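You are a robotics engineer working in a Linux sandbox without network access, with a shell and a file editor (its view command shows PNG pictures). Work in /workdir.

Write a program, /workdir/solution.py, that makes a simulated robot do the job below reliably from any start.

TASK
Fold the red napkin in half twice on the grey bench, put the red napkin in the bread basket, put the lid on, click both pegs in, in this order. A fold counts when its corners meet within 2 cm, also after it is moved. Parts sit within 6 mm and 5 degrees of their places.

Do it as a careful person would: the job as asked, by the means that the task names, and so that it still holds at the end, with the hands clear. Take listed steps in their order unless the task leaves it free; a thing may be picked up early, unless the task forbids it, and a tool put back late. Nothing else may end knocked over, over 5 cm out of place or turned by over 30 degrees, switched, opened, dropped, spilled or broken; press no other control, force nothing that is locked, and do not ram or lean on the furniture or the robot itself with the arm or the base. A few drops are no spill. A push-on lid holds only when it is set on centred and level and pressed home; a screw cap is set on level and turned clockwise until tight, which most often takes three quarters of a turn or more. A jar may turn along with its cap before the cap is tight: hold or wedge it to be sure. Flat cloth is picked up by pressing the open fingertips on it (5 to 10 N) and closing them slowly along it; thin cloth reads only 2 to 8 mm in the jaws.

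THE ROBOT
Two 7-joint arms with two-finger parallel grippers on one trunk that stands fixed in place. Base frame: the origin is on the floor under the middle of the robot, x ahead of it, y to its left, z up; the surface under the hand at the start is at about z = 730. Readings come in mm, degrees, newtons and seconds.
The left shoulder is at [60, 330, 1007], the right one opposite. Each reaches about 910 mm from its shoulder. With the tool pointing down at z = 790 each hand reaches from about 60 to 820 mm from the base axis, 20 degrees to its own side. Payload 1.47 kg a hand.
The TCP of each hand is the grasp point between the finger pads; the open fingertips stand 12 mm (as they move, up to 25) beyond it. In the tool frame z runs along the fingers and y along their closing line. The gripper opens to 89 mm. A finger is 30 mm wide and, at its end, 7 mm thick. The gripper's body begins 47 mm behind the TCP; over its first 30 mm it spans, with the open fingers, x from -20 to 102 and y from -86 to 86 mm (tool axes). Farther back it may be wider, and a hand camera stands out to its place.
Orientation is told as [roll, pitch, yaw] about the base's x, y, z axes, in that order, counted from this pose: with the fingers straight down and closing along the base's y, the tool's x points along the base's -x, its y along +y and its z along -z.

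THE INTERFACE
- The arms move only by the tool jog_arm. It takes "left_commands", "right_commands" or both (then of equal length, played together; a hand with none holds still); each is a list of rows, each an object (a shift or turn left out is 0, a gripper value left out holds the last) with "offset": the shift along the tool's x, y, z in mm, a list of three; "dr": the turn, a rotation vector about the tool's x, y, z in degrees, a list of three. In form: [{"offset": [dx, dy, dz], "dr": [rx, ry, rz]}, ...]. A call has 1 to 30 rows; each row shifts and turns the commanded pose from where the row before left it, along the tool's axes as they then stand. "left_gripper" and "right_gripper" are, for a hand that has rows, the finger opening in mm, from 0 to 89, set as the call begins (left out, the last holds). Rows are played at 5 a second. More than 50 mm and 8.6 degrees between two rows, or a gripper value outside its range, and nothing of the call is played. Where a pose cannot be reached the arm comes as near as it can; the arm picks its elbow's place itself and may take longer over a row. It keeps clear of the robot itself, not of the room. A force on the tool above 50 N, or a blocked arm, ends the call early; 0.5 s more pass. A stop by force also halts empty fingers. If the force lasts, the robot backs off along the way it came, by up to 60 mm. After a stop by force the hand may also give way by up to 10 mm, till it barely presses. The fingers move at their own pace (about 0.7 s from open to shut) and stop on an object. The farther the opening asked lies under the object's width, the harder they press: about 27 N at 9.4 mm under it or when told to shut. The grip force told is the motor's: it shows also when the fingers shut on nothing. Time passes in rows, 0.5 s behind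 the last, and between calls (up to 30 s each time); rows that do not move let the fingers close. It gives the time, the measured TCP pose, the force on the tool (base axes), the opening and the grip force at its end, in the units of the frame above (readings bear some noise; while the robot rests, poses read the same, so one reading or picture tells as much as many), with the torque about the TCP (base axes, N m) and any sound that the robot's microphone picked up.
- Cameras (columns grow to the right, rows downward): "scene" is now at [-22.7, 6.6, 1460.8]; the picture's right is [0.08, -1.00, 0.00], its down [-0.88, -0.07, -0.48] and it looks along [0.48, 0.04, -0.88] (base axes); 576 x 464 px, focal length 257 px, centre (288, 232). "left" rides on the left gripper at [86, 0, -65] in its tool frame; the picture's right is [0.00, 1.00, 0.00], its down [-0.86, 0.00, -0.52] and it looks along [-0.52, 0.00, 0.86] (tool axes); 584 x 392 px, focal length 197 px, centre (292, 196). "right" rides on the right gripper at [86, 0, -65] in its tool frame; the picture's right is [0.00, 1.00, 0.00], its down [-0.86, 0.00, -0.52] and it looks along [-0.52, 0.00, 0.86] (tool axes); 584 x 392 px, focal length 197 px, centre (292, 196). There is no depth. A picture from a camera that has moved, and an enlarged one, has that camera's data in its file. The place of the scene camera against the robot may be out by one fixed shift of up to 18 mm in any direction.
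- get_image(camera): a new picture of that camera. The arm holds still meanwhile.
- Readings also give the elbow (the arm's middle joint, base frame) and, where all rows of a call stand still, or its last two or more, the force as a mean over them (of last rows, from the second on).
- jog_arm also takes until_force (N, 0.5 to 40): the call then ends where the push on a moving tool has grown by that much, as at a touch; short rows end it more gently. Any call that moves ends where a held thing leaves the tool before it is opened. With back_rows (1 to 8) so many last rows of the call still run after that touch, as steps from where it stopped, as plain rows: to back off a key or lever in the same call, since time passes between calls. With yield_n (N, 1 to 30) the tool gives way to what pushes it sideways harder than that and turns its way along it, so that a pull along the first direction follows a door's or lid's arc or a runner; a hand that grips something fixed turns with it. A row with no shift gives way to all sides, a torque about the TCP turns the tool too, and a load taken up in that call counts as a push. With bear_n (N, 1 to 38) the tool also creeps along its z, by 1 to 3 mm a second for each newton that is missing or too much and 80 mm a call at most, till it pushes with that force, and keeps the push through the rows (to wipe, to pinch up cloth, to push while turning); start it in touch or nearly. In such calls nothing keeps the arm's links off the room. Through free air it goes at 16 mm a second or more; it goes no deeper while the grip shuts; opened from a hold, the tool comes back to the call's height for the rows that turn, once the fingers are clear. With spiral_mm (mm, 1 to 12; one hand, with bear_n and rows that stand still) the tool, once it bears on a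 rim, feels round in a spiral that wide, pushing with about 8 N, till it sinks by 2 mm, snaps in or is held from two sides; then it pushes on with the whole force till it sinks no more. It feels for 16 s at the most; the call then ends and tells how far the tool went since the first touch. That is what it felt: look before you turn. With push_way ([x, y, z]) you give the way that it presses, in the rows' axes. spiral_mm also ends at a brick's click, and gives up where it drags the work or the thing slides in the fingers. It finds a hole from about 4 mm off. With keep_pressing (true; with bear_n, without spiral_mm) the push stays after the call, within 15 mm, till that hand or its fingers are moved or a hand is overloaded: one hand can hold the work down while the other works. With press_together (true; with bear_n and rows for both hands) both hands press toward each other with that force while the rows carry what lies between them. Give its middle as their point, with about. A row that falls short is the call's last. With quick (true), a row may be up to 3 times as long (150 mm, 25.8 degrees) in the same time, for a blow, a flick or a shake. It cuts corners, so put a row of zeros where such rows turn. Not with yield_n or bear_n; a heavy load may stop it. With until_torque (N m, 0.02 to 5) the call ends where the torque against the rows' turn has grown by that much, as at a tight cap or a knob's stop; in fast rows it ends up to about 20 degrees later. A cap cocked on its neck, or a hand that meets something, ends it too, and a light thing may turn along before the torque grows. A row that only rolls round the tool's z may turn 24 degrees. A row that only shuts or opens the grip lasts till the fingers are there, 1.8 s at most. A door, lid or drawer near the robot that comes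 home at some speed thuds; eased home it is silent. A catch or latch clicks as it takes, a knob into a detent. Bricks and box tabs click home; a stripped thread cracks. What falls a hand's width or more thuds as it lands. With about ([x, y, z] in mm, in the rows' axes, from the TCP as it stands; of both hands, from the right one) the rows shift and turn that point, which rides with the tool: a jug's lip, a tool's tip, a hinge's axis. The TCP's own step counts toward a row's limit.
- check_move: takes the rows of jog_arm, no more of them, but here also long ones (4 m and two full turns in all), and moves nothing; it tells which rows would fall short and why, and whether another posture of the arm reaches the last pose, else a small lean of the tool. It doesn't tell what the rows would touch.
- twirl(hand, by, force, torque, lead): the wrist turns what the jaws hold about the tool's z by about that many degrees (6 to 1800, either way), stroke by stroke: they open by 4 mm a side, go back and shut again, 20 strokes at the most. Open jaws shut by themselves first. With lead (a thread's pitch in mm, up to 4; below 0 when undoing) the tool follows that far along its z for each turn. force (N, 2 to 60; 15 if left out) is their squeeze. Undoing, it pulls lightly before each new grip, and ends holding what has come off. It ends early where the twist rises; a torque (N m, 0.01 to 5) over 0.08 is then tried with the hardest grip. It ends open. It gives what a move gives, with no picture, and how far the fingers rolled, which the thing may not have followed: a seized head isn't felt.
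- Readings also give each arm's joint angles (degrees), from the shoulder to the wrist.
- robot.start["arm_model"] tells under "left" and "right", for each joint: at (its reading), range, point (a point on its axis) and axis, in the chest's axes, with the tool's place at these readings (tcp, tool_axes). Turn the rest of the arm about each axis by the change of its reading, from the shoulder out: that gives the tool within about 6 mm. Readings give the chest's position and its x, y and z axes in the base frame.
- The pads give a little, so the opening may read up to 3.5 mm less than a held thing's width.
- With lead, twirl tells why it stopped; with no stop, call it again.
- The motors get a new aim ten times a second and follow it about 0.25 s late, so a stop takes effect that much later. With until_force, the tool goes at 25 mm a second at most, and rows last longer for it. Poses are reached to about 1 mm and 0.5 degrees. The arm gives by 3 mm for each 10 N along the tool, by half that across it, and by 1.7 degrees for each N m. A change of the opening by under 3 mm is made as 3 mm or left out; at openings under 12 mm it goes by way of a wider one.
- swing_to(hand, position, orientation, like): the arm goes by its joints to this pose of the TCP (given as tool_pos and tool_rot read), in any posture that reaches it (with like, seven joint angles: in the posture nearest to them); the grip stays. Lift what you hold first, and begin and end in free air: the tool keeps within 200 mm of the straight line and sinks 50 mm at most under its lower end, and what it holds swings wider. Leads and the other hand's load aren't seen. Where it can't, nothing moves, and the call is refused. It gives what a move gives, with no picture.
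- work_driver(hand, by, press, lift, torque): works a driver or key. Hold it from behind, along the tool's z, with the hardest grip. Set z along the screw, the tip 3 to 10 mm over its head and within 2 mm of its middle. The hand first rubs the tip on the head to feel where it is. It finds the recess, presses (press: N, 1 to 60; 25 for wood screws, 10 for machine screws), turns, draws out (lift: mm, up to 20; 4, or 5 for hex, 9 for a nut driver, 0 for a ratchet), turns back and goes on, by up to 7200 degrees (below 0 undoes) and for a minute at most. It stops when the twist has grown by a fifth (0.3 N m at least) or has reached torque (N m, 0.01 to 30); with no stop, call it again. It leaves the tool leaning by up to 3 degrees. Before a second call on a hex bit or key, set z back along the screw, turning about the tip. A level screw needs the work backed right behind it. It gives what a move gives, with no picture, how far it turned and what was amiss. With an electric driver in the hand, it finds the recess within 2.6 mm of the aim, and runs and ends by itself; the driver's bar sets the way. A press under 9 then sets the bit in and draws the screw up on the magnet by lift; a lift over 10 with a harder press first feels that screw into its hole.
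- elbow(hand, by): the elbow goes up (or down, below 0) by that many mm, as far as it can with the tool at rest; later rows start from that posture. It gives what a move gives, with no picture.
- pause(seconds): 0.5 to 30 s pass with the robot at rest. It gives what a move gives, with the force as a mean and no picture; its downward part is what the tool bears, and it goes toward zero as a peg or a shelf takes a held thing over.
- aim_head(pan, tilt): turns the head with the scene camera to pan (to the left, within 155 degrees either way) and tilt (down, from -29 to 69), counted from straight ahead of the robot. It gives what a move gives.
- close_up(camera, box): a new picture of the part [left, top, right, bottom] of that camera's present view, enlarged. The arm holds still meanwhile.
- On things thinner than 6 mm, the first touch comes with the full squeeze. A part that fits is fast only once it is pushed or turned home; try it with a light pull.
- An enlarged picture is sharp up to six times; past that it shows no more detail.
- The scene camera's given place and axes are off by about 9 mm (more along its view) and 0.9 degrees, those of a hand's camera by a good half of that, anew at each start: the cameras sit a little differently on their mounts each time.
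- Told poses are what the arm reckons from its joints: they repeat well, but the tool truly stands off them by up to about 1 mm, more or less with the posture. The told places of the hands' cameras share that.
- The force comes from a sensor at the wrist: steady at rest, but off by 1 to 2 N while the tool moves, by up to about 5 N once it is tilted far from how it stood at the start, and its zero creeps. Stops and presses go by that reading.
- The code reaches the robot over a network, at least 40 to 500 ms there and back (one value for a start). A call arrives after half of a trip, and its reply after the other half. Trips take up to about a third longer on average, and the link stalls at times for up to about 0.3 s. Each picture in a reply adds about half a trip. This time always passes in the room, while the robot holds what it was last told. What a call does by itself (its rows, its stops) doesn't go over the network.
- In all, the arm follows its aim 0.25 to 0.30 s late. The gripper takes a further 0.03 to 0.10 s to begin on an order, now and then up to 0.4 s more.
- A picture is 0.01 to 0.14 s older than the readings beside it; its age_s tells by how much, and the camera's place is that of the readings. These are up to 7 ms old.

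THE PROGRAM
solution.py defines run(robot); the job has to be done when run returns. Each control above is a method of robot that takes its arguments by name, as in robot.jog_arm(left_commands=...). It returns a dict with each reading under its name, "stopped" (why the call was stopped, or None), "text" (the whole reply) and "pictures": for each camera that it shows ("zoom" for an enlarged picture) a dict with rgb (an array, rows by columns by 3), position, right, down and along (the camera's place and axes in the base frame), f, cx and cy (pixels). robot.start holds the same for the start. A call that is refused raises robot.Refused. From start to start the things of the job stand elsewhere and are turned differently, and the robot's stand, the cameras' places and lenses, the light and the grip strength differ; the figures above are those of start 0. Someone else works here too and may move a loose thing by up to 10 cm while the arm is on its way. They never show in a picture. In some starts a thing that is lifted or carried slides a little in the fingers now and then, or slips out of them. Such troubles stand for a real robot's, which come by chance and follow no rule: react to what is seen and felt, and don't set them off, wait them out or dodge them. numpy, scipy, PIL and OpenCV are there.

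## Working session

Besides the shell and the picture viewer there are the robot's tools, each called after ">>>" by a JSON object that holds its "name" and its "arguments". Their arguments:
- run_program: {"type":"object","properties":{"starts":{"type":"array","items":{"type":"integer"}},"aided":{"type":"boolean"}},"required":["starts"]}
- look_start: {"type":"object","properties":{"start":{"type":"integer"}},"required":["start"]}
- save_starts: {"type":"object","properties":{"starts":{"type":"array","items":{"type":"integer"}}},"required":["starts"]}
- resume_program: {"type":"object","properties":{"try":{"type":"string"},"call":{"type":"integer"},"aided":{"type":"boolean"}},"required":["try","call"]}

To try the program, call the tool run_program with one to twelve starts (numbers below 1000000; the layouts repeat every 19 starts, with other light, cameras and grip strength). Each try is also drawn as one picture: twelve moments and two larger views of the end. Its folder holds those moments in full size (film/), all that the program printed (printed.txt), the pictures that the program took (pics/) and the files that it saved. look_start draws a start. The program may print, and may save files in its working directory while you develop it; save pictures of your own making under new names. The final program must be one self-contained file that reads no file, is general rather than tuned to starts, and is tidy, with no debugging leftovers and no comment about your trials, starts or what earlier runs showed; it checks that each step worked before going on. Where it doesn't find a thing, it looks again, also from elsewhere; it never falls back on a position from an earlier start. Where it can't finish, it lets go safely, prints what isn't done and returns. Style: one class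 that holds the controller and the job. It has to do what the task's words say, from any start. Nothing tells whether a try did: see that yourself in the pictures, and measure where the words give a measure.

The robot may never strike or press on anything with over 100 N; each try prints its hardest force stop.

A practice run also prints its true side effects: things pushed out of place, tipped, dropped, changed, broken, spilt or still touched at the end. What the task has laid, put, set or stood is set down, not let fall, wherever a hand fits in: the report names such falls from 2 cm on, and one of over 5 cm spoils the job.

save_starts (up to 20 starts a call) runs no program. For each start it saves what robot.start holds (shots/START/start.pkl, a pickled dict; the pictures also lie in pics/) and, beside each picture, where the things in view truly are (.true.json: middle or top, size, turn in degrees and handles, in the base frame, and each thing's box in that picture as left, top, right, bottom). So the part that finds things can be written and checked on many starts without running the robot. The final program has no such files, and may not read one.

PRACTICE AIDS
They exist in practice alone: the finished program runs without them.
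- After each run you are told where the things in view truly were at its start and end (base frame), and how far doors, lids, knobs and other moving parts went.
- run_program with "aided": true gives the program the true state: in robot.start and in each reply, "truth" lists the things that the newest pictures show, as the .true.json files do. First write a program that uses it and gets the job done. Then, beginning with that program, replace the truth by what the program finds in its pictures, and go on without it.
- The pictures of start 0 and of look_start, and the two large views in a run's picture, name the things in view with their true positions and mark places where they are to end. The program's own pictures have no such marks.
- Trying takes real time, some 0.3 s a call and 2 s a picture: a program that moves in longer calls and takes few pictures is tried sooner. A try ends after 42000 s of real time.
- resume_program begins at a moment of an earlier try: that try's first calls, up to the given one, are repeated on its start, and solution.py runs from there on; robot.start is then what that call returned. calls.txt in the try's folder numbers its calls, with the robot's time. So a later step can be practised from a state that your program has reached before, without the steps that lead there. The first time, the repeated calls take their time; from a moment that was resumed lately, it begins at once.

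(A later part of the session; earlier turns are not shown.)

View /workdir/view/m.png

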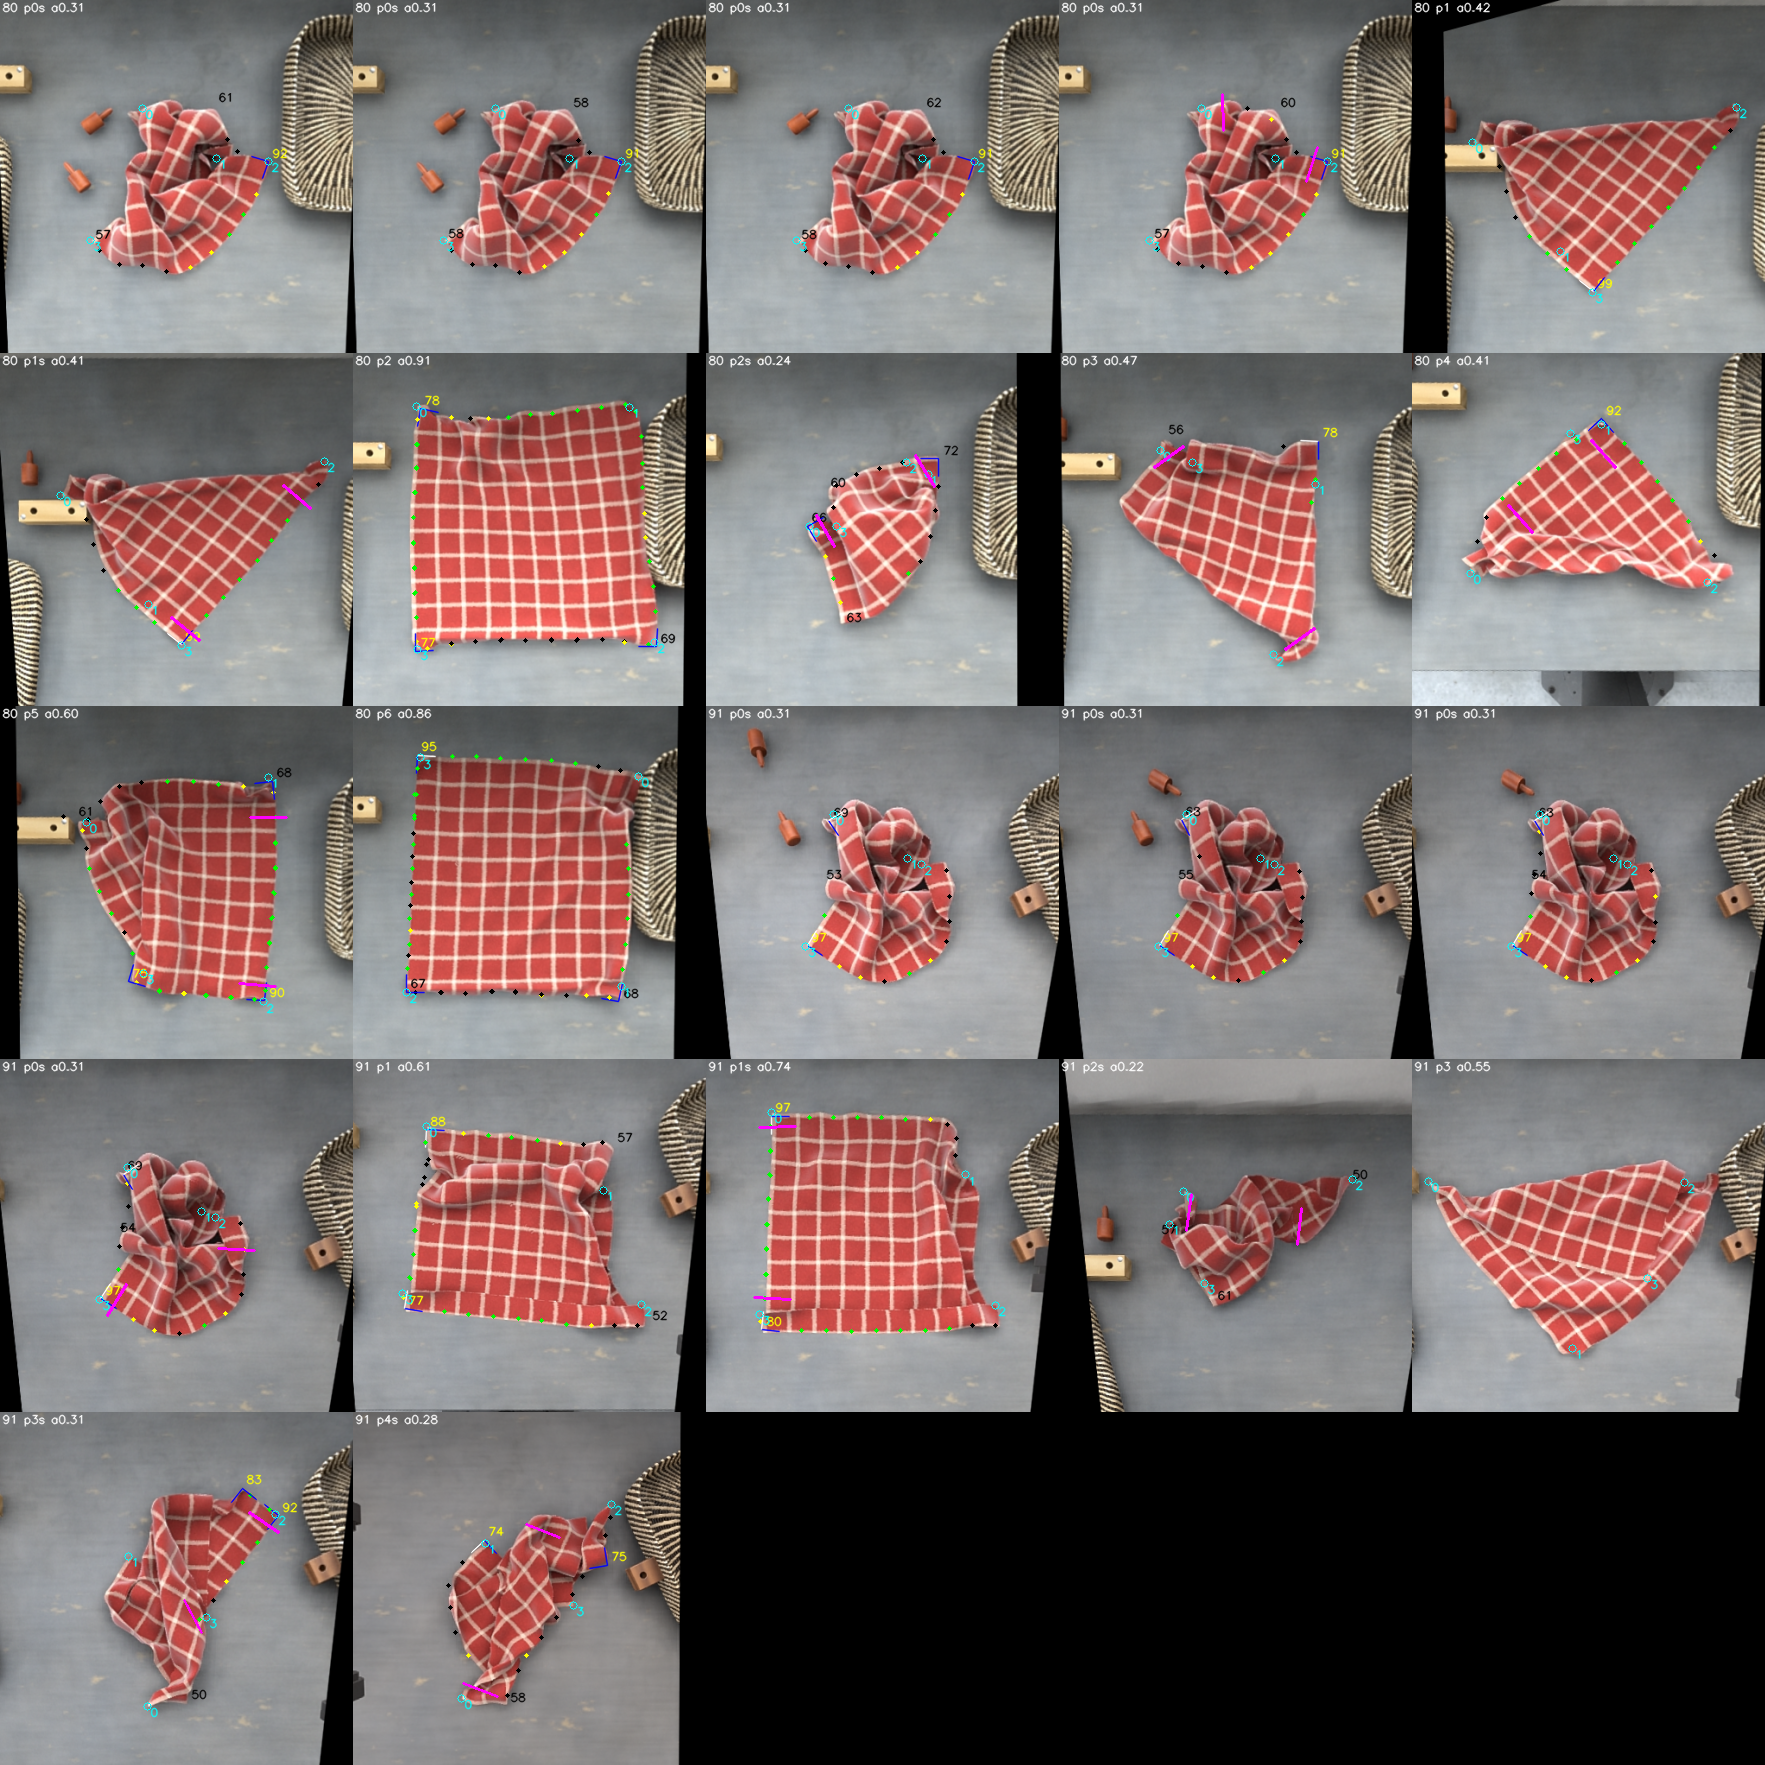

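```bash
cd /workdir; wc -l src/*.py; cat src/a_geometry.py src/a_hand.py
```

```text
   219 src/a_geometry.py
    79 src/a_hand.py
   137 src/b_things.py
   248 src/c_cloth.py
   342 src/d_control.py
   278 src/e_rigid.py
   416 src/f_cloth.py
   134 src/g_job.py
  1853 total
"""Fold the napkin twice, lay it in the bread basket, put the lid on and click both pegs in."""
from types import SimpleNamespace

import cv2
import numpy as np
from scipy import ndimage, spatial
from scipy.optimize import least_squares
from scipy.spatial.transform import Rotation

# The robot (mm). Hand poses are those of the tip of the closed fingers.
HANDS = ('left', 'right')
SIDE = {'left': 1, 'right': -1}
SHOULDER = {'left': np.array([60., 330, 1007]), 'right': np.array([60., -330, 1007])}
TIP = 25.
ARM_REACH, ARM_SPAN, WRIST_BACK, WRIST_ASIDE = 634., 405., 272., 76.
TOOL_DOWN = np.diag([-1., 1, -1])
CAMERA_PLACE = np.array([86.4, 0, -89.7])
CAMERA_AXES = np.array([[0, -.8562, -.5166], [1, 0, 0], [0, -.5166, .8562]])
CAMERA_TILT = 31.1
PAD_HALF, PAD_SHORT = 15., 13.
BEND = .45
FREE_ROWS = 0.15
UP = np.array([0., 0, 1])

# The bench and the things on it (mm).
BENCH_Z, BENCH_DEPTH, BENCH_HALF = 730., 600., 640.
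SILL_OUT, SILL_LOW = 32., 905.
HOLE_OUT, BASKET_HOLE, LID_HOLE, BASKET_INNER = 145., 4.5, 6.7, 110.
BLOCK_TOP, TAB_TOP, KNOB_MIDDLE, RACK_TOP = 34., 5., 44., 25.
PEG_RADIUS, PEG_LENGTH, PEG_TOP = 10.5, 46., 66.5
KNOB_GRIP, PIN_GRIP, HEAD_GRIP = 34., 19., 14.
NAPKIN, CHECK, STRIPE = 340., 34., 6.
FIRST_FOLD, RIDGE, GUIDE, DRAW, RIDGE_GAP, SCOOP, STACK = 60., 47., 22., 22., 128., 33., 2.3


# ---------------------------------------------------------------- geometry

def vec(*parts):
    return np.array(parts, float)


def norm(v):
    return float(np.linalg.norm(v))


def unit(v):
    return np.asarray(v, float) / max(norm(v), 1e-9)


def at(p, height=0.):
    """The point that lies so high over the bench at p."""
    return vec(p[0], p[1], BENCH_Z + height)


def heading(degrees):
    return vec(np.cos(np.radians(degrees)), np.sin(np.radians(degrees)), 0)


def bearing(v):
    return float(np.degrees(np.arctan2(v[1], v[0])))


def across(v):
    return vec(-v[1], v[0], 0)


def wrap(degrees, period=360.):
    return (degrees + period / 2) % period - period / 2


def spin(degrees):
    """The matrix of a rotation vector given in degrees."""
    return Rotation.from_rotvec(np.radians(degrees)).as_matrix()


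def tool_axes(yaw, lean=(0, 0, 0)):
    """Tool axes for a yaw and a lean; the lean is the way, in degrees, that the fingers point."""
    return spin(-across(lean)) @ spin(UP * yaw) @ TOOL_DOWN


def yaw_and_lean(axes):
    z = axes[:, 2]
    lean = unit(vec(z[0], z[1], 0)) * np.degrees(np.arccos(np.clip(-z[2], -1, 1)))
    return bearing(-(spin(across(lean)) @ axes)[:, 0]), lean


def tip_rise(opening):
    """How far the fingertips draw back as the jaws open."""
    return 55 * (1 - np.sqrt(1 - (max(opening / 2 - 8.5, 0) / 55) ** 2))


# ---------------------------------------------------------------- pictures

def make_view(picture, mount=None):
    """A picture with its camera, corrected by the mount error (shift and turn, camera axes)."""
    axes = np.column_stack([picture[k] for k in ('right', 'down', 'along')]).astype(float)
    place = np.array(picture['position'], float)
    if mount is not None:
        place, axes = place + axes @ mount[:3], axes @ spin(mount[3:])
    return SimpleNamespace(rgb=np.asarray(picture['rgb']), place=place, axes=axes, f=picture['f'],
                           centre=vec(picture['cx'], picture['cy']))


def project(view, points):
    d = (np.asarray(points, float) - view.place) @ view.axes
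    return view.centre + view.f * d[..., :2] / np.maximum(d[..., 2:], 1e-6)


def lift_to(view, point, height):
    """Where the sight line through a point meets the level so high over the bench."""
    ray = np.asarray(point, float) - view.place
    return view.place + ray * (BENCH_Z + height - view.place[2]) / ray[..., 2:]


def meeting_point(views, points):
    """Where the sight lines of some views, each through its point, come nearest to each other."""
    rays = [unit(point - view.place) for view, point in zip(views, points)]
    planes = [np.eye(3) - np.outer(ray, ray) for ray in rays]
    return np.linalg.solve(sum(planes), sum(plane @ view.place for plane, view in zip(planes, views)))


def make_grid(centre, half, step):
    """A map of the bench: rows run along x, columns along y."""
    half = np.broadcast_to(half, 2)
    x, y = (centre[k] + np.arange(-half[k], half[k] + step / 2, step) for k in (0, 1))
    return SimpleNamespace(origin=vec(x[0], y[0]), step=step, shape=(len(x), len(y)),
                           xy=np.stack(np.meshgrid(x, y, indexing='ij'), -1))


def cells(grid, points):
    """Row and column of points on a map."""
    return (np.asarray(points, float)[..., :2] - grid.origin) / grid.step


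def sample(grid, image, points, order=1):
    return ndimage.map_coordinates(image, np.moveaxis(cells(grid, points), -1, 0), order=order, mode='nearest')


def top_view(view, grid, height=0.):
    """The picture laid on a level, and the part of that map that it shows clear of the fingers."""
    z = np.broadcast_to(BENCH_Z + np.asarray(height, float), grid.shape)
    uv = project(view, np.dstack([grid.xy, z]))
    rows, columns = view.rgb.shape[:2]
    seen = ((uv[..., 0] > 1) & (uv[..., 0] < columns - 1) & (uv[..., 1] > 1)
            & (uv[..., 1] < min(rows - 1, view.centre[1] + FREE_ROWS * view.f)))
    uv = np.clip(uv - .5, -9, 9999).astype(np.float32)
    return cv2.remap(view.rgb, uv[..., 0], uv[..., 1], cv2.INTER_LINEAR).astype(np.float32), seen


def disc(radius):
    size = 2 * max(int(round(radius)), 1) + 1
    return cv2.getStructuringElement(cv2.MORPH_ELLIPSE, (size, size))


def morph(mask, operation, radius):
    return cv2.morphologyEx(mask.astype(np.uint8), operation, disc(radius)) > 0


def blobs(mask):
    """The connected parts of a mask, largest first."""
    labels, count = ndimage.label(mask)
    sizes = np.bincount(labels.ravel())[1:]
    return [labels == k + 1 for k in np.argsort(-sizes)[:min(count, 25)]]


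def pad_edges(opening):
    """The far edge and the end of each finger pad, with a point on the pad (camera axes)."""
    edges = []
    for y in (-opening / 2, opening / 2):
        middle = (0, y, -PAD_SHORT - 20)
        edges.append([(-PAD_HALF, y, -PAD_SHORT - 5), (-PAD_HALF, y, -PAD_SHORT - 36), middle])
        edges.append([(4 - PAD_HALF, y, -PAD_SHORT), (PAD_HALF - 4, y, -PAD_SHORT), middle])
    return (np.array(edges) - CAMERA_PLACE) @ CAMERA_AXES


def trace_edge(grey, start, end, inside):
    """Points of the straight outline of a dark pad that runs near the line from start to end."""
    normal = across(unit(end - start))[:2]
    normal *= -np.sign(normal @ (inside - start))
    along, offsets = np.linspace(0, 1, 41), np.arange(-60, 60.1, .5)
    points = start + along[:, None, None] * (end - start) + offsets[None, :, None] * normal
    profile = ndimage.map_coordinates(grey, [points[..., 1] - .5, points[..., 0] - .5], order=1, mode='nearest')
    slope = np.gradient(profile, axis=1)
    plain = np.roll(ndimage.maximum_filter1d(abs(slope), 24, axis=1), 22, axis=1) < 1.5
    votes = np.clip(slope / (profile + 12), 0, .03) * plain
    best, track = -1, None
    for slant in range(-20, 21):
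        shifts = np.round((along - .5) * slant).astype(int)
        score = ndimage.gaussian_filter(np.mean([np.roll(v, -s) for v, s in zip(votes, shifts)], 0), 1.)[16:-16]
        if score.max() > best:
            best, track = score.max(), 16 + score.argmax() + shifts
    found = []
    for row, guess in enumerate(track):
        k = guess - 4 + slope[row, guess - 4:guess + 5].argmax()
        before, peak, after = slope[row, k - 1:k + 2]
        if peak > max(.5, before, after):
            found.append(points[row, k] + normal * .25 * (before - after) / (before - 2 * peak + after))
    return np.reshape(found, (-1, 2))


def fit_mount(view, opening):
    """The error of a hand camera's mount from the open fingers in its picture, and the fit's miss in pixels."""
    def pixels(points, mount):
        d = (points - mount[:3]) @ spin(mount[3:])
        return view.centre + view.f * d[..., :2] / d[..., 2:]

    def misses(mount):
        lines = pixels(edges, mount)
        parts = [(found - a) @ across(unit(b - a))[:2] for (a, b, _), found in zip(lines, traced)]
        return np.concatenate(parts + [mount[:3] * .07, mount[3:] * .7])

    edges = pad_edges(opening)
    grey = ndimage.gaussian_filter(view.rgb.mean(2), 1.)
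    mount = np.zeros(6)
    for _ in range(3):
        traced = [trace_edge(grey, *line) for line in pixels(edges, mount)]
        traced = [found if len(found) >= 20 else found[:0] for found in traced]
        mount = least_squares(misses, mount, loss='soft_l1', f_scale=.3).x
    return mount, float(np.percentile(abs(misses(mount)[:-6]), 70)) if all(map(len, traced)) else np.inf


# ---------------------------------------------------------------- the hand's shape and reach

def make_pose(tip, yaw, lean=(0, 0, 0)):
    return SimpleNamespace(tip=vec(*tip), yaw=float(yaw), lean=vec(*lean), axes=tool_axes(yaw, lean))


def shifted(pose, shift):
    return make_pose(pose.tip + shift, pose.yaw, pose.lean)


def between(a, b, share):
    return make_pose(a.tip + share * (b.tip - a.tip), a.yaw + share * (b.yaw - a.yaw), a.lean + share * (b.lean - a.lean))


def outward(hand, point):
    return unit(at(point) - at(SHOULDER[hand]))


def hand_for(point):
    return 'left' if point[1] > -70 else 'right'


def wrist_yaw(hand, point, yaw):
    """The same yaw, counted the way that the wrist can roll to it, and its distance from mid range."""
    middle = bearing(outward(hand, point)) + 180
    return middle + wrap(yaw - middle), abs(wrap(yaw - middle))


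def overreach(hand, pose):
    """How far beyond the arm's reach a pose lies (below 0: within)."""
    z, arm = pose.axes[:, 2], pose.tip - SHOULDER[hand]
    return norm(arm - WRIST_BACK * z - WRIST_ASIDE * unit(arm - z * (arm @ z))) - ARM_REACH


def cramp(hand, pose):
    """By how much a pose lies too near to the shoulder (below 0: not)."""
    return -overreach(hand, pose) - ARM_SPAN


def lean_apart(gap):
    """By how many degrees two hands lean away from each other when their tips are so near."""
    return float(np.clip(.25 * (185 - gap), 0, 20))


def fingertips(pose, opening):
    """The corners of both fingertips."""
    corners = [(x, side * y, -tip_rise(opening)) for x in (-PAD_HALF, PAD_HALF) for side in (-1, 1)
               for y in (opening / 2, opening / 2 + 7)]
    return pose.tip + np.array(corners) @ pose.axes.T


def skimming(pose, opening, gap):
    """The pose raised till its lowest fingertip is so far over the level of its tip."""
    return shifted(pose, UP * (gap + pose.tip[2] - fingertips(pose, opening)[:, 2].min()))


def hull(pose, opening):
    """Points on the outside of a hand; the first eight are the fingertips."""
    links = [(x, side * (52 + .39 * opening) * share, z) for x in (-12, 12) for side in (-1, 1)
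             for z, share in ((-45, .66), (-70, 1))]
    palm = [(x, y, z) for x in (-24, 34) for y in (-50, 50) for z in range(-72, -180, -25)]
    camera = [(x, y, z) for x, z in ((85, -88), (111, -110), (98, -126)) for y in (-16, 16)]
    box = [(-56, y, z) for y in (-19, 19) for z in (-105, -126, -147)]
    wrist = [(*((56 if z == -190 else 40) * heading(a)[:2]), z) for a in range(0, 360, 45) for z in range(-190, -330, -22)]
    return np.vstack([fingertips(pose, opening), pose.tip + np.array(links + palm + camera + box + wrist) @ pose.axes.T])


def box_distance(points, centre, yaw, half, rounding=0.):
    """The distance of points from a box that lies on the bench (below 0: inside)."""
    d = (np.asarray(points, float)[..., :2] - centre[:2]) @ np.column_stack([heading(yaw), heading(yaw + 90)])[:2]
    q = abs(d) - vec(*half) + rounding
    return np.linalg.norm(np.maximum(q, 0), axis=-1) + np.minimum(q.max(-1), 0) - rounding


def weave_distance(points, thing):
    return np.minimum(box_distance(points, thing.centre, thing.yaw, (thing.half, thing.half), 35),
                      box_distance(points, thing.centre, thing.yaw, (HOLE_OUT + 14, 17)))
```

```bash
cd /workdir; cat src/f_cloth.py
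```

```text
    # ------------------------------------------------------------ room for the napkin

    def plan_zone(self):
        """Choose where the napkin is spread, between the basket and the lid, and the way in which it enters the basket."""
        xy, near = self.bench_grid(4.).xy.reshape(-1, 2), self.wall - BENCH_DEPTH
        right = xy[weave_distance(xy, self.basket) < 0, 1].max()
        left = xy[weave_distance(xy, self.lid) < 0, 1].min()
        x, y = max(near + 185, 370 + near / 2), max(right + 195, min(0, left - 230))
        if self.rack and self.rack.centre[1] - 46 < y + 195:
            y = max(self.rack.centre[1] - 241, (right + self.rack.centre[1] - 46) / 2)
        self.zone = at((x, y))
        entries = [heading(self.basket.yaw + turn) for turn in (0, 90, 180, 270)]
        approach = lambda entry: np.array([self.basket.centre - u * entry + v * across(entry)
                                           for u in range(190, 370, 15) for v in range(-90, 91, 15)])
        self.entry = min(entries, key=lambda entry: norm(approach(entry).mean(0) - self.zone) + self.off_bench(approach(entry)))
        self.lane = np.vstack([xy[(abs(xy[:, 1] - y) < 205) & (xy[:, 0] < x + 270)][::7], approach(self.entry)[:, :2]])

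    def off_bench(self, points):
        """By how much points come too near to the bench's edge or to the wall."""
        return max(0, self.wall - BENCH_DEPTH + 15 - points[:, 0].min(), points[:, 0].max() - self.wall + 15)

    def view_napkin(self):
        """Map the napkin from above, wherever it lies."""
        centre = at(self.heap.mean(0)) if len(self.heap) else self.zone
        for _ in range(3):
            hand = hand_for(centre)
            other = HANDS[hand == 'left']
            self.travel({hand: self.viewpoint(hand, centre, 480), other: self.rest_pose(other)}, settle=2)
            view, grid = self.picture(hand, centre, 245), make_grid(centre, (290, 250), 1.2)
            napkin = map_napkin(view, grid)
            if napkin and napkin.whole:
                self.heap = grid.xy[napkin.mask][::40]
                self.note_pegs(view, grid)
                self.check_weaves(view, napkin)
                return napkin
            points = find_napkin(self.picture(hand), self.bench_grid())
            if not len(points):
                break
            centre = at((points.min(0) + points.max(0)) / 2)
        raise RuntimeError('the napkin is not seen')

    def clear_zone(self, napkin):
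        """Move one thing that is in the napkin's way, if there is any. Gives whether there was."""
        if weave_distance(self.lane, self.lid).min() < 0:
            spot = self.free_spot(['left'], 168, lambda xy: np.linalg.norm(xy - self.lid.centre[:2], axis=1), [self.lid], 135, 170)
            if spot is not None:
                self.measure_lid('left')
                self.carry_lid('left', spot)
                return True
        room = lambda peg, points: np.linalg.norm(points - peg.centre[:2], axis=1).min()
        pegs = [peg for peg in self.pegs if room(peg, self.lane) < 35 or room(peg, self.heap) < 50]
        if not pegs:
            return False
        peg = max(pegs, key=lambda peg: room(peg, self.heap))
        if room(peg, self.heap) < 32:
            self.uncover(napkin, peg)
            return True
        hand = 'left' if norm((peg.centre - SHOULDER['left'])[:2]) < 690 or peg.centre[1] > 0 else 'right'
        peg = self.examine(hand, peg)
        if not peg.whole:
            self.lay_peg(hand, peg)
            return True
        spot = self.free_spot([hand], 48, lambda xy: np.linalg.norm(xy - peg.centre[:2], axis=1), [peg], 80, 150)
        if spot is None:
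            raise RuntimeError('there is no room for a peg')
        self.move_peg(hand, peg, spot)
        return True

    def uncover(self, napkin, peg):
        """Lift the napkin off a peg that it touches."""
        away = unit(napkin.centre - at(peg.centre))
        inner = self.heap[np.linalg.norm(self.heap - peg.centre[:2], axis=1) > 55]
        place = at(inner[np.argmin(np.linalg.norm(inner - (peg.centre + 45 * away)[:2], axis=1))])
        hand = 'left' if place[1] > -20 else 'right'
        pose = min((self.cloth_pose(hand, place, bearing(away) + turn) for turn in (0, 180)), key=lambda pose: self.strain(hand, pose, 50))
        self.make_room(hand, place)
        self.pinch({hand: pose}, 50, 8)
        pull = 95 * away
        pull[0] = max(pull[0], min(0, self.wall - BENCH_DEPTH + 150 - place[0]))
        self.go({hand: [shifted(pose, UP * height + share * pull) for height, share in ((60, .25), (60, .9), (25, 1))]}, step=25.)
        self.let_go(hand, 60, 90.)

    # ------------------------------------------------------------ holding cloth

    def cloth_pose(self, hand, place, yaw, leans=(), uneven=1.):
        """A pose with both fingertips about level that leans at least as far as each of leans says."""
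        pose = self.aim(hand, place, yaw, 50, uneven)
        lean = pose.lean
        for least in leans:
            lean = lean + max(0, norm(least) - lean @ unit(least)) * unit(least)
        return make_pose(place, pose.yaw, lean)

    def press(self, poses, opening, force):
        """Set the fingertips on the napkin and bear on it."""
        low = {hand: skimming(pose, opening, 2) for hand, pose in poses.items()}
        self.travel({hand: shifted(pose, UP * 22) for hand, pose in low.items()}, grip=opening, height=95.)
        self.move(low, step=6., until_force=force)
        for _ in range(5):
            self.hold(poses, 2, bear_n=force)
            if all(self.force(hand)[2] > force / 2 for hand in poses):
                break

    def pinch(self, poses, opening, force):
        """Press the open fingertips on the napkin and close them along it."""
        self.press(poses, opening, force)
        if self.hold(poses, 1, grip=0, bear_n=force, limit=True):
            self.hold(poses, 1, grip=0, bear_n=force)
        self.taken.update(poses)
        self.move({hand: shifted(self.pose(hand), UP * 12) for hand in poses})
        if not all(.6 < self.opening(hand) < 17 for hand in poses):
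            raise RuntimeError('the napkin was not caught')

    def pair_poses(self, centre, height, gap, askew, turn=0., pitch=0., uneven=40.):
        """Both hands side by side about centre, facing along turn, the fingers pitched that way.

        They close across the line between them, cameras outside, but for the turn that askew gives for each.
        """
        ways = {hand: -SIDE[hand] * heading(turn + 90) for hand in HANDS}
        return {hand: self.cloth_pose(hand, at(centre - way * gap / 2, height), bearing(way) + askew[hand],
                                      [lean_apart(gap) * way, pitch * heading(turn)], uneven) for hand, way in ways.items()}

    def both(self, stations, **options):
        """Take both hands through pairs of poses."""
        self.go({hand: [station[hand] for station in stations] for hand in HANDS}, within=25., **options)

    # ------------------------------------------------------------ spreading the napkin

    def pair_grips(self, holds, inset):
        """Ways for both hands to take two holds, so far inside the edge, with their costs."""
        places = [hold.place if hold.inward is None else hold.place + min(10 + inset, 30) * hold.corner * hold.way + inset * hold.inward
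                  for hold in holds]
        line = places[0] - places[1]
        turn, gap = wrap(bearing(line) - 90), norm(line)
        if abs(turn) > 105 or min(place[0] for place in places) < self.wall - BENCH_DEPTH + 15:
            return
        for flipped in [()] + [('left',), ('right',)] * (gap > 225) + [HANDS] * (gap > 290):
            cost, poses, turned = .2 * max(0, abs(turn) - 55) + 3 * len(flipped), {}, {}
            for hand, hold, place in zip(HANDS, holds, places):
                turned[hand] = -SIDE[hand] * 180 * (hand in flipped)
                square, middle = 180 + SIDE[hand] * 90 + turn, bearing(outward(hand, place)) + 180
                bent, most = wrap(bearing(hold.way) - square), np.clip(gap - 110, 15, 65)
                yaw = np.clip(square + np.clip(bent, -most, most) + turned[hand], middle - 160, middle + 160)
                poses[hand] = self.cloth_pose(hand, place, yaw, [lean_apart(gap) * heading(yaw - turned[hand])])
                cost += .5 * abs(square + bent + turned[hand] - yaw) + self.strain(hand, shifted(poses[hand], UP * 3), 50)
                cost += 3 * max(0, abs(square - turn + turned[hand] - 180 + SIDE[hand] * 30) - 160)
            left, right = (hull(poses[hand], 50) @ unit(line) for hand in HANDS)
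            cost += 5 * max(0, 10 - left.min() + right.max())
            spare = sum(min(10 + inset, 30) if hold.corner else 17 for hold in holds)
            yield cost, SimpleNamespace(poses=poses, askew=turned, reach=NAPKIN - 4 - spare, edge=holds[0].inward is not None)

    def choose_holds(self, napkin, pairs, inset):
        """The best grip on a pair of holds, if any, and the way along x to lay the napkin with the same face down.

        An edge that led the last time is passed over. Chance helps after many passes.
        """
        choices = []
        for merit, holds in sorted(pairs, key=lambda pair: -pair[0])[:25]:
            merit += 20 * (self.passes > 4) * self.chance.random()
            for a, b in (holds, holds[::-1]):
                way = 1 if (napkin.centre - a.place) @ across(a.place - b.place) > 0 else -1
                again = way == self.way and unit(a.place - b.place)[1] > .8
                choices += [(merit - cost - 25 * again, grip, way) for cost, grip in self.pair_grips((a, b), inset)]
        return max(choices, key=lambda choice: choice[0])[1:] if choices else (None, 0)

    def spread(self, napkin, pairs, top_only=False, flip=False):
        """Lift the napkin with both hands, draw it taut and lay it out with a long drag.

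        A pinch astride the edge takes all layers there; one that is set inside it takes only the top layer.
        """
        inset = 38 if top_only else 10
        grip, way = self.choose_holds(napkin, pairs, inset)
        self.passes += 1
        if grip is None:
            return self.fetch_napkin(napkin)
        gap = norm(grip.poses['left'].tip - grip.poses['right'].tip)
        pair = lambda x, height, gap: self.pair_poses(vec(x, self.zone[1], 0), height, gap, grip.askew)
        length, far = NAPKIN - 10 + 35 * (gap < 230), min(790, self.wall - 110)
        near = self.wall - BENCH_DEPTH + (20 + inset if grip.edge and gap > 270 else 150)
        way = 1 if far - near < NAPKIN - 30 else -way if flip else way
        end = max(self.zone[0] + (190 if grip.edge else 150) * way, near)
        start, top = np.clip(end - way * (length + 70), 270, far), length + 20
        self.pinch(grip.poses, 50, 8)
        lifted = pair(start, top, gap)
        stations = [{hand: self.hover(hand, self.pose(hand), 50, 0) for hand in HANDS}]
        for share in (.25, .5, .75):
            poses = {hand: between(stations[0][hand], lifted[hand], share) for hand in HANDS}
            apart = poses['left'].tip - poses['right'].tip
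            poses = {hand: shifted(pose, SIDE[hand] * (gap * unit(apart) - apart) / 2) for hand, pose in poses.items()}
            back = max((self.hover(hand, pose, 0, 0).tip - pose.tip for hand, pose in poses.items()), key=norm)
            stations.append({hand: self.hover(hand, shifted(pose, back), 0, 0) for hand, pose in poses.items()})
        self.heap, self.way = self.zone[None, :2], way
        self.both(stations + [lifted], step=35.)
        if gap < grip.reach - 8 and all(self.opening(hand) > .6 for hand in HANDS):
            self.move(pair(start, top, grip.reach + 6), step=10., until_force=3.5)
            gap = min(norm(self.pose('left').tip - self.pose('right').tip) - 3, grip.reach)
        else:
            self.hold(HANDS, 4)
        path = (start + way * 50, top - 35), (start + way * (top - 60), 45), (end, 14)
        self.both([pair(x, height, gap) for x, height in path], step=35.)
        self.hold(HANDS, 1, grip=60)
        self.both([pair(end + way * 10, 70, gap)])
        self.last = 'spread'

    def smooth(self, napkin, way):
        """Press on one edge of the napkin and draw it that way along x, which rolls out what lies folded under it."""
        inner = napkin.grid.xy[morph(napkin.mask, cv2.MORPH_ERODE, 14 / napkin.grid.step)]
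        ends = {hand: inner[np.argmax(inner @ vec(way, SIDE[hand] * .5))] for hand in HANDS}
        line = ends['left'] - ends['right']
        places = {hand: inner[np.argmin(np.linalg.norm(inner - ends[hand] + SIDE[hand] * .12 * line - vec(5 * way, 0), axis=1))] for hand in HANDS}
        line, middle = at(places['left']) - at(places['right']), at(places['left'] + places['right']) * vec(.5, .5, 1)
        goal = middle + vec(100 * way, np.clip(self.zone[1] - napkin.centre[1], -20, 20), 0)
        goal[0] = np.clip(goal[0], max(self.wall - BENCH_DEPTH + 20, 290), min(self.wall - 100, 830))
        pair = lambda middle, line: self.pair_poses(middle, 0, norm(line), dict.fromkeys(HANDS, 0), bearing(line) - 90)
        first, last = pair(middle, line), pair(goal, norm(line) * unit(line * vec(.4, 1, 0)))
        if line[1] < 130 or abs(line[0]) > 90 or any(self.strain(hand, poses[hand], 0) > 30 for poses in (first, last) for hand in HANDS):
            return
        self.press(first, 0, 4)
        self.move({hand: shifted(self.pose(hand), last[hand].tip - first[hand].tip) for hand in HANDS}, step=12., bear_n=4)
        self.go({hand: self.hover(hand, self.pose(hand), 50, 0) for hand in HANDS}, within=25.)
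        self.heap = self.zone[None, :2]

    def curl(self, napkin, out):
        """How high the spread napkin's corner that points along out stands, judged by a second, slanting look."""
        tip = farthest(napkin, out)
        over = tip - 210 * out
        hand = hand_for(over)
        yaw = min((bearing(out) + 90, bearing(out) - 90), key=lambda yaw: wrist_yaw(hand, over, yaw)[1])
        self.make_room(hand, over + vec(0, -SIDE[hand] * 100, 0))
        self.travel({hand: self.viewpoint(hand, over, 190, yaw, 20.)}, settle=2)
        view = self.picture(hand, tip, 80)
        slanted = map_napkin(view, make_grid(tip - 25 * out, 90, 1.2))
        if slanted is None:
            raise RuntimeError("the napkin's corner is not seen")
        slopes = [(tip - place) @ out / (place[2] - BENCH_Z) for place in (view.place, napkin.seen_from)]
        return 2 + (farthest(slanted, out) - tip) @ out / (slopes[0] - slopes[1])

    # ------------------------------------------------------------ folding

    def crowding(self, points):
        """How badly cloth at these points would meet things or leave the bench (0: not at all)."""
        return 4 * max(15 - self.clearance(points).min(), self.off_bench(points))

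    def lay_fold(self, poses, wanted, turn, askew, pitch):
        """Lift the napkin by the ridge that both hands hold, and lay both halves down together.

        The fold leads, against the way turn, and the napkin's middle ends near the place wanted.
        """
        def laid(goal, along, height, share=1.):
            return self.pair_poses(goal - along * heading(turn), height, gap, askew, turn, pitch * share)

        def cost(goal):
            stations = laid(goal, -140, 170, .4), laid(goal, -5, 45), laid(goal, end, low), laid(goal, 95, low, .7)
            return (.1 * norm(goal - wanted) + self.crowding(goal + swept)
                    + sum(self.strain(hand, pose, wide) for poses in stations for hand, pose in poses.items()))

        left, right = (at(poses[hand].tip) for hand in HANDS)
        gap, centre, first = norm(left - right), (left + right) / 2, wrap(bearing(left - right) - 90)
        wide, hang, end = 44 - pitch / 3.5, (NAPKIN - RIDGE) / 2, 88 - RIDGE / 2
        low = max(10, 7 + max(BENCH_Z - hull(pose, wide)[:, 2].min() for pose in laid(wanted, end, 0).values()))
        swept = np.array([u * heading(turn) + v * (gap / 2 + 25) * heading(turn + 90)
                          for u in range(-90, 140, 20) for v in np.linspace(-1, 1, 15)])
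        goal = min((wanted + vec(x, y, 0) for x in range(-100, 61, 20) for y in range(-60, 61, 20)), key=cost)
        start = goal + 140 * heading(turn)
        stations = [self.pair_poses(centre + share * (start - centre), hang + 34, gap, askew, first + share * (turn - first))
                    for share in (0, .33, .67, 1)]
        self.heap = goal[None, :2]
        self.both([{hand: shifted(pose, UP * 100) for hand, pose in poses.items()}] + stations, step=25., settle=4)
        self.hanging()
        path = (-135, hang + 14, .4), (-85, hang - 16, .7), (end - 70, 45), (end - 25, max(30, low)), (end, low)
        self.both([laid(goal, *step) for step in path], step=25.)
        self.hold(HANDS, 1, grip=wide)
        self.both([laid(goal, 95, low, .7), laid(goal, 105, 80, .3)], step=20.)

    def hanging(self):
        if min(self.opening(hand) for hand in HANDS) < .6:
            raise RuntimeError('the napkin slipped out')

    def ridge_poses(self, left, right, askew):
        """Both hands closing across the line through two places on the bench."""
        return self.pair_poses((left + right) / 2, 0, norm(left - right), askew, wrap(bearing(left - right) - 90), uneven=0.)

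    def fold_once(self, line):
        """Pinch up the middle line of the spread napkin and fold it there."""
        askew, self.stripe = {'left': -180, 'right': 0}, line.stripe
        poses = self.ridge_poses(*(line.ends[hand] - 20 * SIDE[hand] * line.way - 1.5 * across(line.way) for hand in HANDS), askew)
        self.pinch(poses, RIDGE, 8)
        self.lay_fold(poses, self.zone + vec(10, 0, 0), FIRST_FOLD, askew, 0)

    def off_middle(self, place, way):
        """How far to the left of a place on its fold the halved napkin's middle lies, by the stripes under the right hand."""
        napkin = map_napkin(self.picture('right', place, 65), make_grid(place, 75, 1.))
        offset = find_stripe(napkin, place, way) - self.stripe if napkin else np.inf
        if abs(offset) > 13:
            raise RuntimeError("the napkin's middle is not where it was seen")
        return offset

    def unpinch(self, height):
        """Set down the ridge that the right hand holds so high, and spread it again."""
        self.move({'right': shifted(self.pose('right'), -UP * height)}, step=4., until_force=6)
        self.hold(['right'], 2, bear_n=10)
        self.hold(['right'], 4, grip=RIDGE, bear_n=10)

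    def pinch_fold(self, pose, way):
        """Pinch both layers of the halved napkin where they are joined; a pinch that takes only one is spread again."""
        for outward_by in (0, 2, -3):
            self.pinch({'right': shifted(pose, -outward_by * way)}, RIDGE, 12)
            if self.opening('right') > 2.6:
                return
            self.unpinch(12)
        raise RuntimeError('only one layer of the napkin was caught')

    def fold_again(self, napkin):
        """Fold the halved napkin across its middle.

        A pinch takes both layers only where they are joined. So the right hand pinches the fold and draws
        it aside, which raises a ridge in both layers. The left fingers, low and a little open, keep that
        ridge on the middle line and then close on it.
        """
        centre, way, _ = bounding_box(napkin, FIRST_FOLD)
        fold, askew = edge_middle(napkin, centre, -way) + 17 * way, dict.fromkeys(HANDS, 0)
        poses = self.ridge_poses(fold + RIDGE_GAP * way, fold, askew)
        self.travel({hand: shifted(pose, UP * 45) for hand, pose in poses.items()}, {'left': GUIDE, 'right': RIDGE}, settle=2)
        middle = self.off_middle(fold, way) * across(way)
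        left, right = skimming(shifted(poses['left'], middle), GUIDE, 5), shifted(poses['right'], middle - 1.5 * across(way))
        self.go({'left': left}, step=12.)
        self.pinch_fold(right, way)
        self.go({'left': [left, shifted(left, -DRAW * way), shifted(left, 2 * UP - DRAW * way)],
                 'right': [shifted(right, 5 * UP - drawn * way) for drawn in (0, DRAW, DRAW)]}, step=8., settle=1)
        self.hold(['left'], 1, grip=0)
        if not 2.6 < self.opening('left') < 8:
            self.let_go('left', RIDGE)
            self.unpinch(5)
            raise RuntimeError('the ridge in the napkin was missed')
        poses = {hand: shifted(pose, middle - DRAW * way) for hand, pose in poses.items()}
        self.taken.update(poses)
        self.lay_fold(poses, self.zone + vec(85, 0, 0), 0, askew, 40)

    # ------------------------------------------------------------ into the basket, and out of it

    def scoop(self, pose, out):
        """Push the napkin's edge up against the inner finger, which stands still at pose.

        The hand tilts as it closes, so that the outer finger stays on the bench. A poor hold is spread again.
        """
        def posed(width):
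            tilt = np.degrees(np.arcsin(STACK / (max(width, 24) + 7)))
            return make_pose(pose.tip + max(width, 6) / 2 * out, pose.yaw, pose.lean - tilt * out)

        def slide(width, step):
            goal = posed(width)
            goal.tip[2] = self.pose('right').tip[2]
            self.move({'right': goal}, step, width, settle=1, bear_n=12)

        self.press({'right': posed(SCOOP + 6)}, SCOOP + 6, 12)
        for width in np.arange(26, SCOOP, 12)[::-1]:
            slide(width, 10.)
        slide(0, 3.)
        self.move({'right': shifted(self.pose('right'), UP * 12)}, settle=1)
        if not 2.2 < self.opening('right') < 15:
            self.move({'right': shifted(self.pose('right'), -UP * 12)}, step=4., until_force=6)
            slide(SCOOP + 6, 5.)
            raise RuntimeError('not all layers of the napkin were caught')
        self.taken['right'] = posed(0)

    def put_napkin(self, napkin):
        """Take the twice folded napkin by its last fold, which holds all layers, and draw it over a side of the basket into it."""
        centre, way, _ = bounding_box(napkin, 0)
        out, basket = -way, self.basket.centre
        self.entry = entry = heading(bearing(self.entry) + wrap(self.basket.yaw - bearing(self.entry), 90))
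        place, turn = edge_middle(napkin, centre, out) - SCOOP * out, wrap(bearing(entry) - bearing(out))
        arm = norm(place - centre)
        easiest = 180 + (bearing(outward('right', place)) + bearing(outward('right', basket)) - turn) / 2
        yaw = easiest + wrap(bearing(out) + 90 - easiest, 180)
        pick, ready = self.cloth_pose('right', place, yaw, uneven=0.), basket - (200 + arm) * entry

        def stations(path):
            return [make_pose(tip, pick.yaw + turned, self.cloth_pose('right', tip, yaw + turned, [lean * entry], 40.).lean)
                    for tip, turned, lean in path]

        def middle(share):
            return centre + 90 * share * (1 - share) * out + share ** 2 * (ready - centre)

        self.make_room('right', place)
        self.scoop(pick, out)
        self.go({'right': stations((at(middle(share) + arm * heading(bearing(out) + share * turn), 22), share * turn, 0)
                                   for share in np.linspace(0, 1, 9))}, step=22.)
        self.heap = basket[None, :2]
        path = (-185, 85, 0), (-110, 95, 0), (-40, 75, 0), (30, 50, 5), (110 - SCOOP, 25, 10), (95 - SCOOP, 10, 10)
        self.go({'right': stations((at(basket + along * entry, height), turn, lean) for along, height, lean in path)}, step=22.)
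        self.let_go('right', 40, 90.)

    def stowed_miss(self):
        """About how far the corners of the napkin in the basket lie from each other."""
        centre = at(self.basket.centre, 10)
        napkin = map_napkin(self.look('right', centre, 170, 400), make_grid(centre, 190, 1.2), 10.)
        inside = napkin and box_distance(napkin.outline, centre, self.basket.yaw, (BASKET_INNER, BASKET_INNER)).max() < 8
        return fold_miss(napkin, -self.entry, 2) if inside else np.inf

    def fetch_napkin(self, napkin):
        """Bring a napkin that lies in or on the basket back to the bench."""
        inner = napkin.grid.xy[morph(napkin.mask, cv2.MORPH_ERODE, 12 / napkin.grid.step)][::7]
        depth = box_distance(inner, self.basket.centre, self.basket.yaw, (BASKET_INNER, BASKET_INNER))
        place = at(inner[np.argmax(np.minimum(abs(depth + 10), 70) - 20 * (depth > 0) + .02 * inner[:, 1])])
        inside = weave_distance(place, self.basket) < 0
        poses = [self.cloth_pose('right', at(place, 4 * inside), self.basket.yaw + turn) for turn in (0, 90, 180, 270)]
        pose = min(poses, key=lambda pose: self.strain('right', shifted(pose, UP * 3), 50, [self.basket] * int(inside))
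                   + .1 * wrist_yaw('right', place, pose.yaw)[1])
        self.make_room('right', self.zone + vec(0, 60, 0))
        self.pinch({'right': pose}, 50, 8)
        self.taken['right'] = self.cloth_pose('right', self.zone, pose.yaw)
        stations = [self.hover('right', pose, 150, 0), self.aim('right', at(self.zone + vec(100, -40, 0), 330), pose.yaw),
                    self.aim('right', at(self.zone + vec(60, 0, 0), 200), pose.yaw), self.aim('right', at(self.zone - vec(70, 0, 0), 18), pose.yaw)]
        self.heap = self.zone[None, :2]
        self.go({'right': stations}, step=30., within=25.)
        self.let_go('right', 60, 90.)
```

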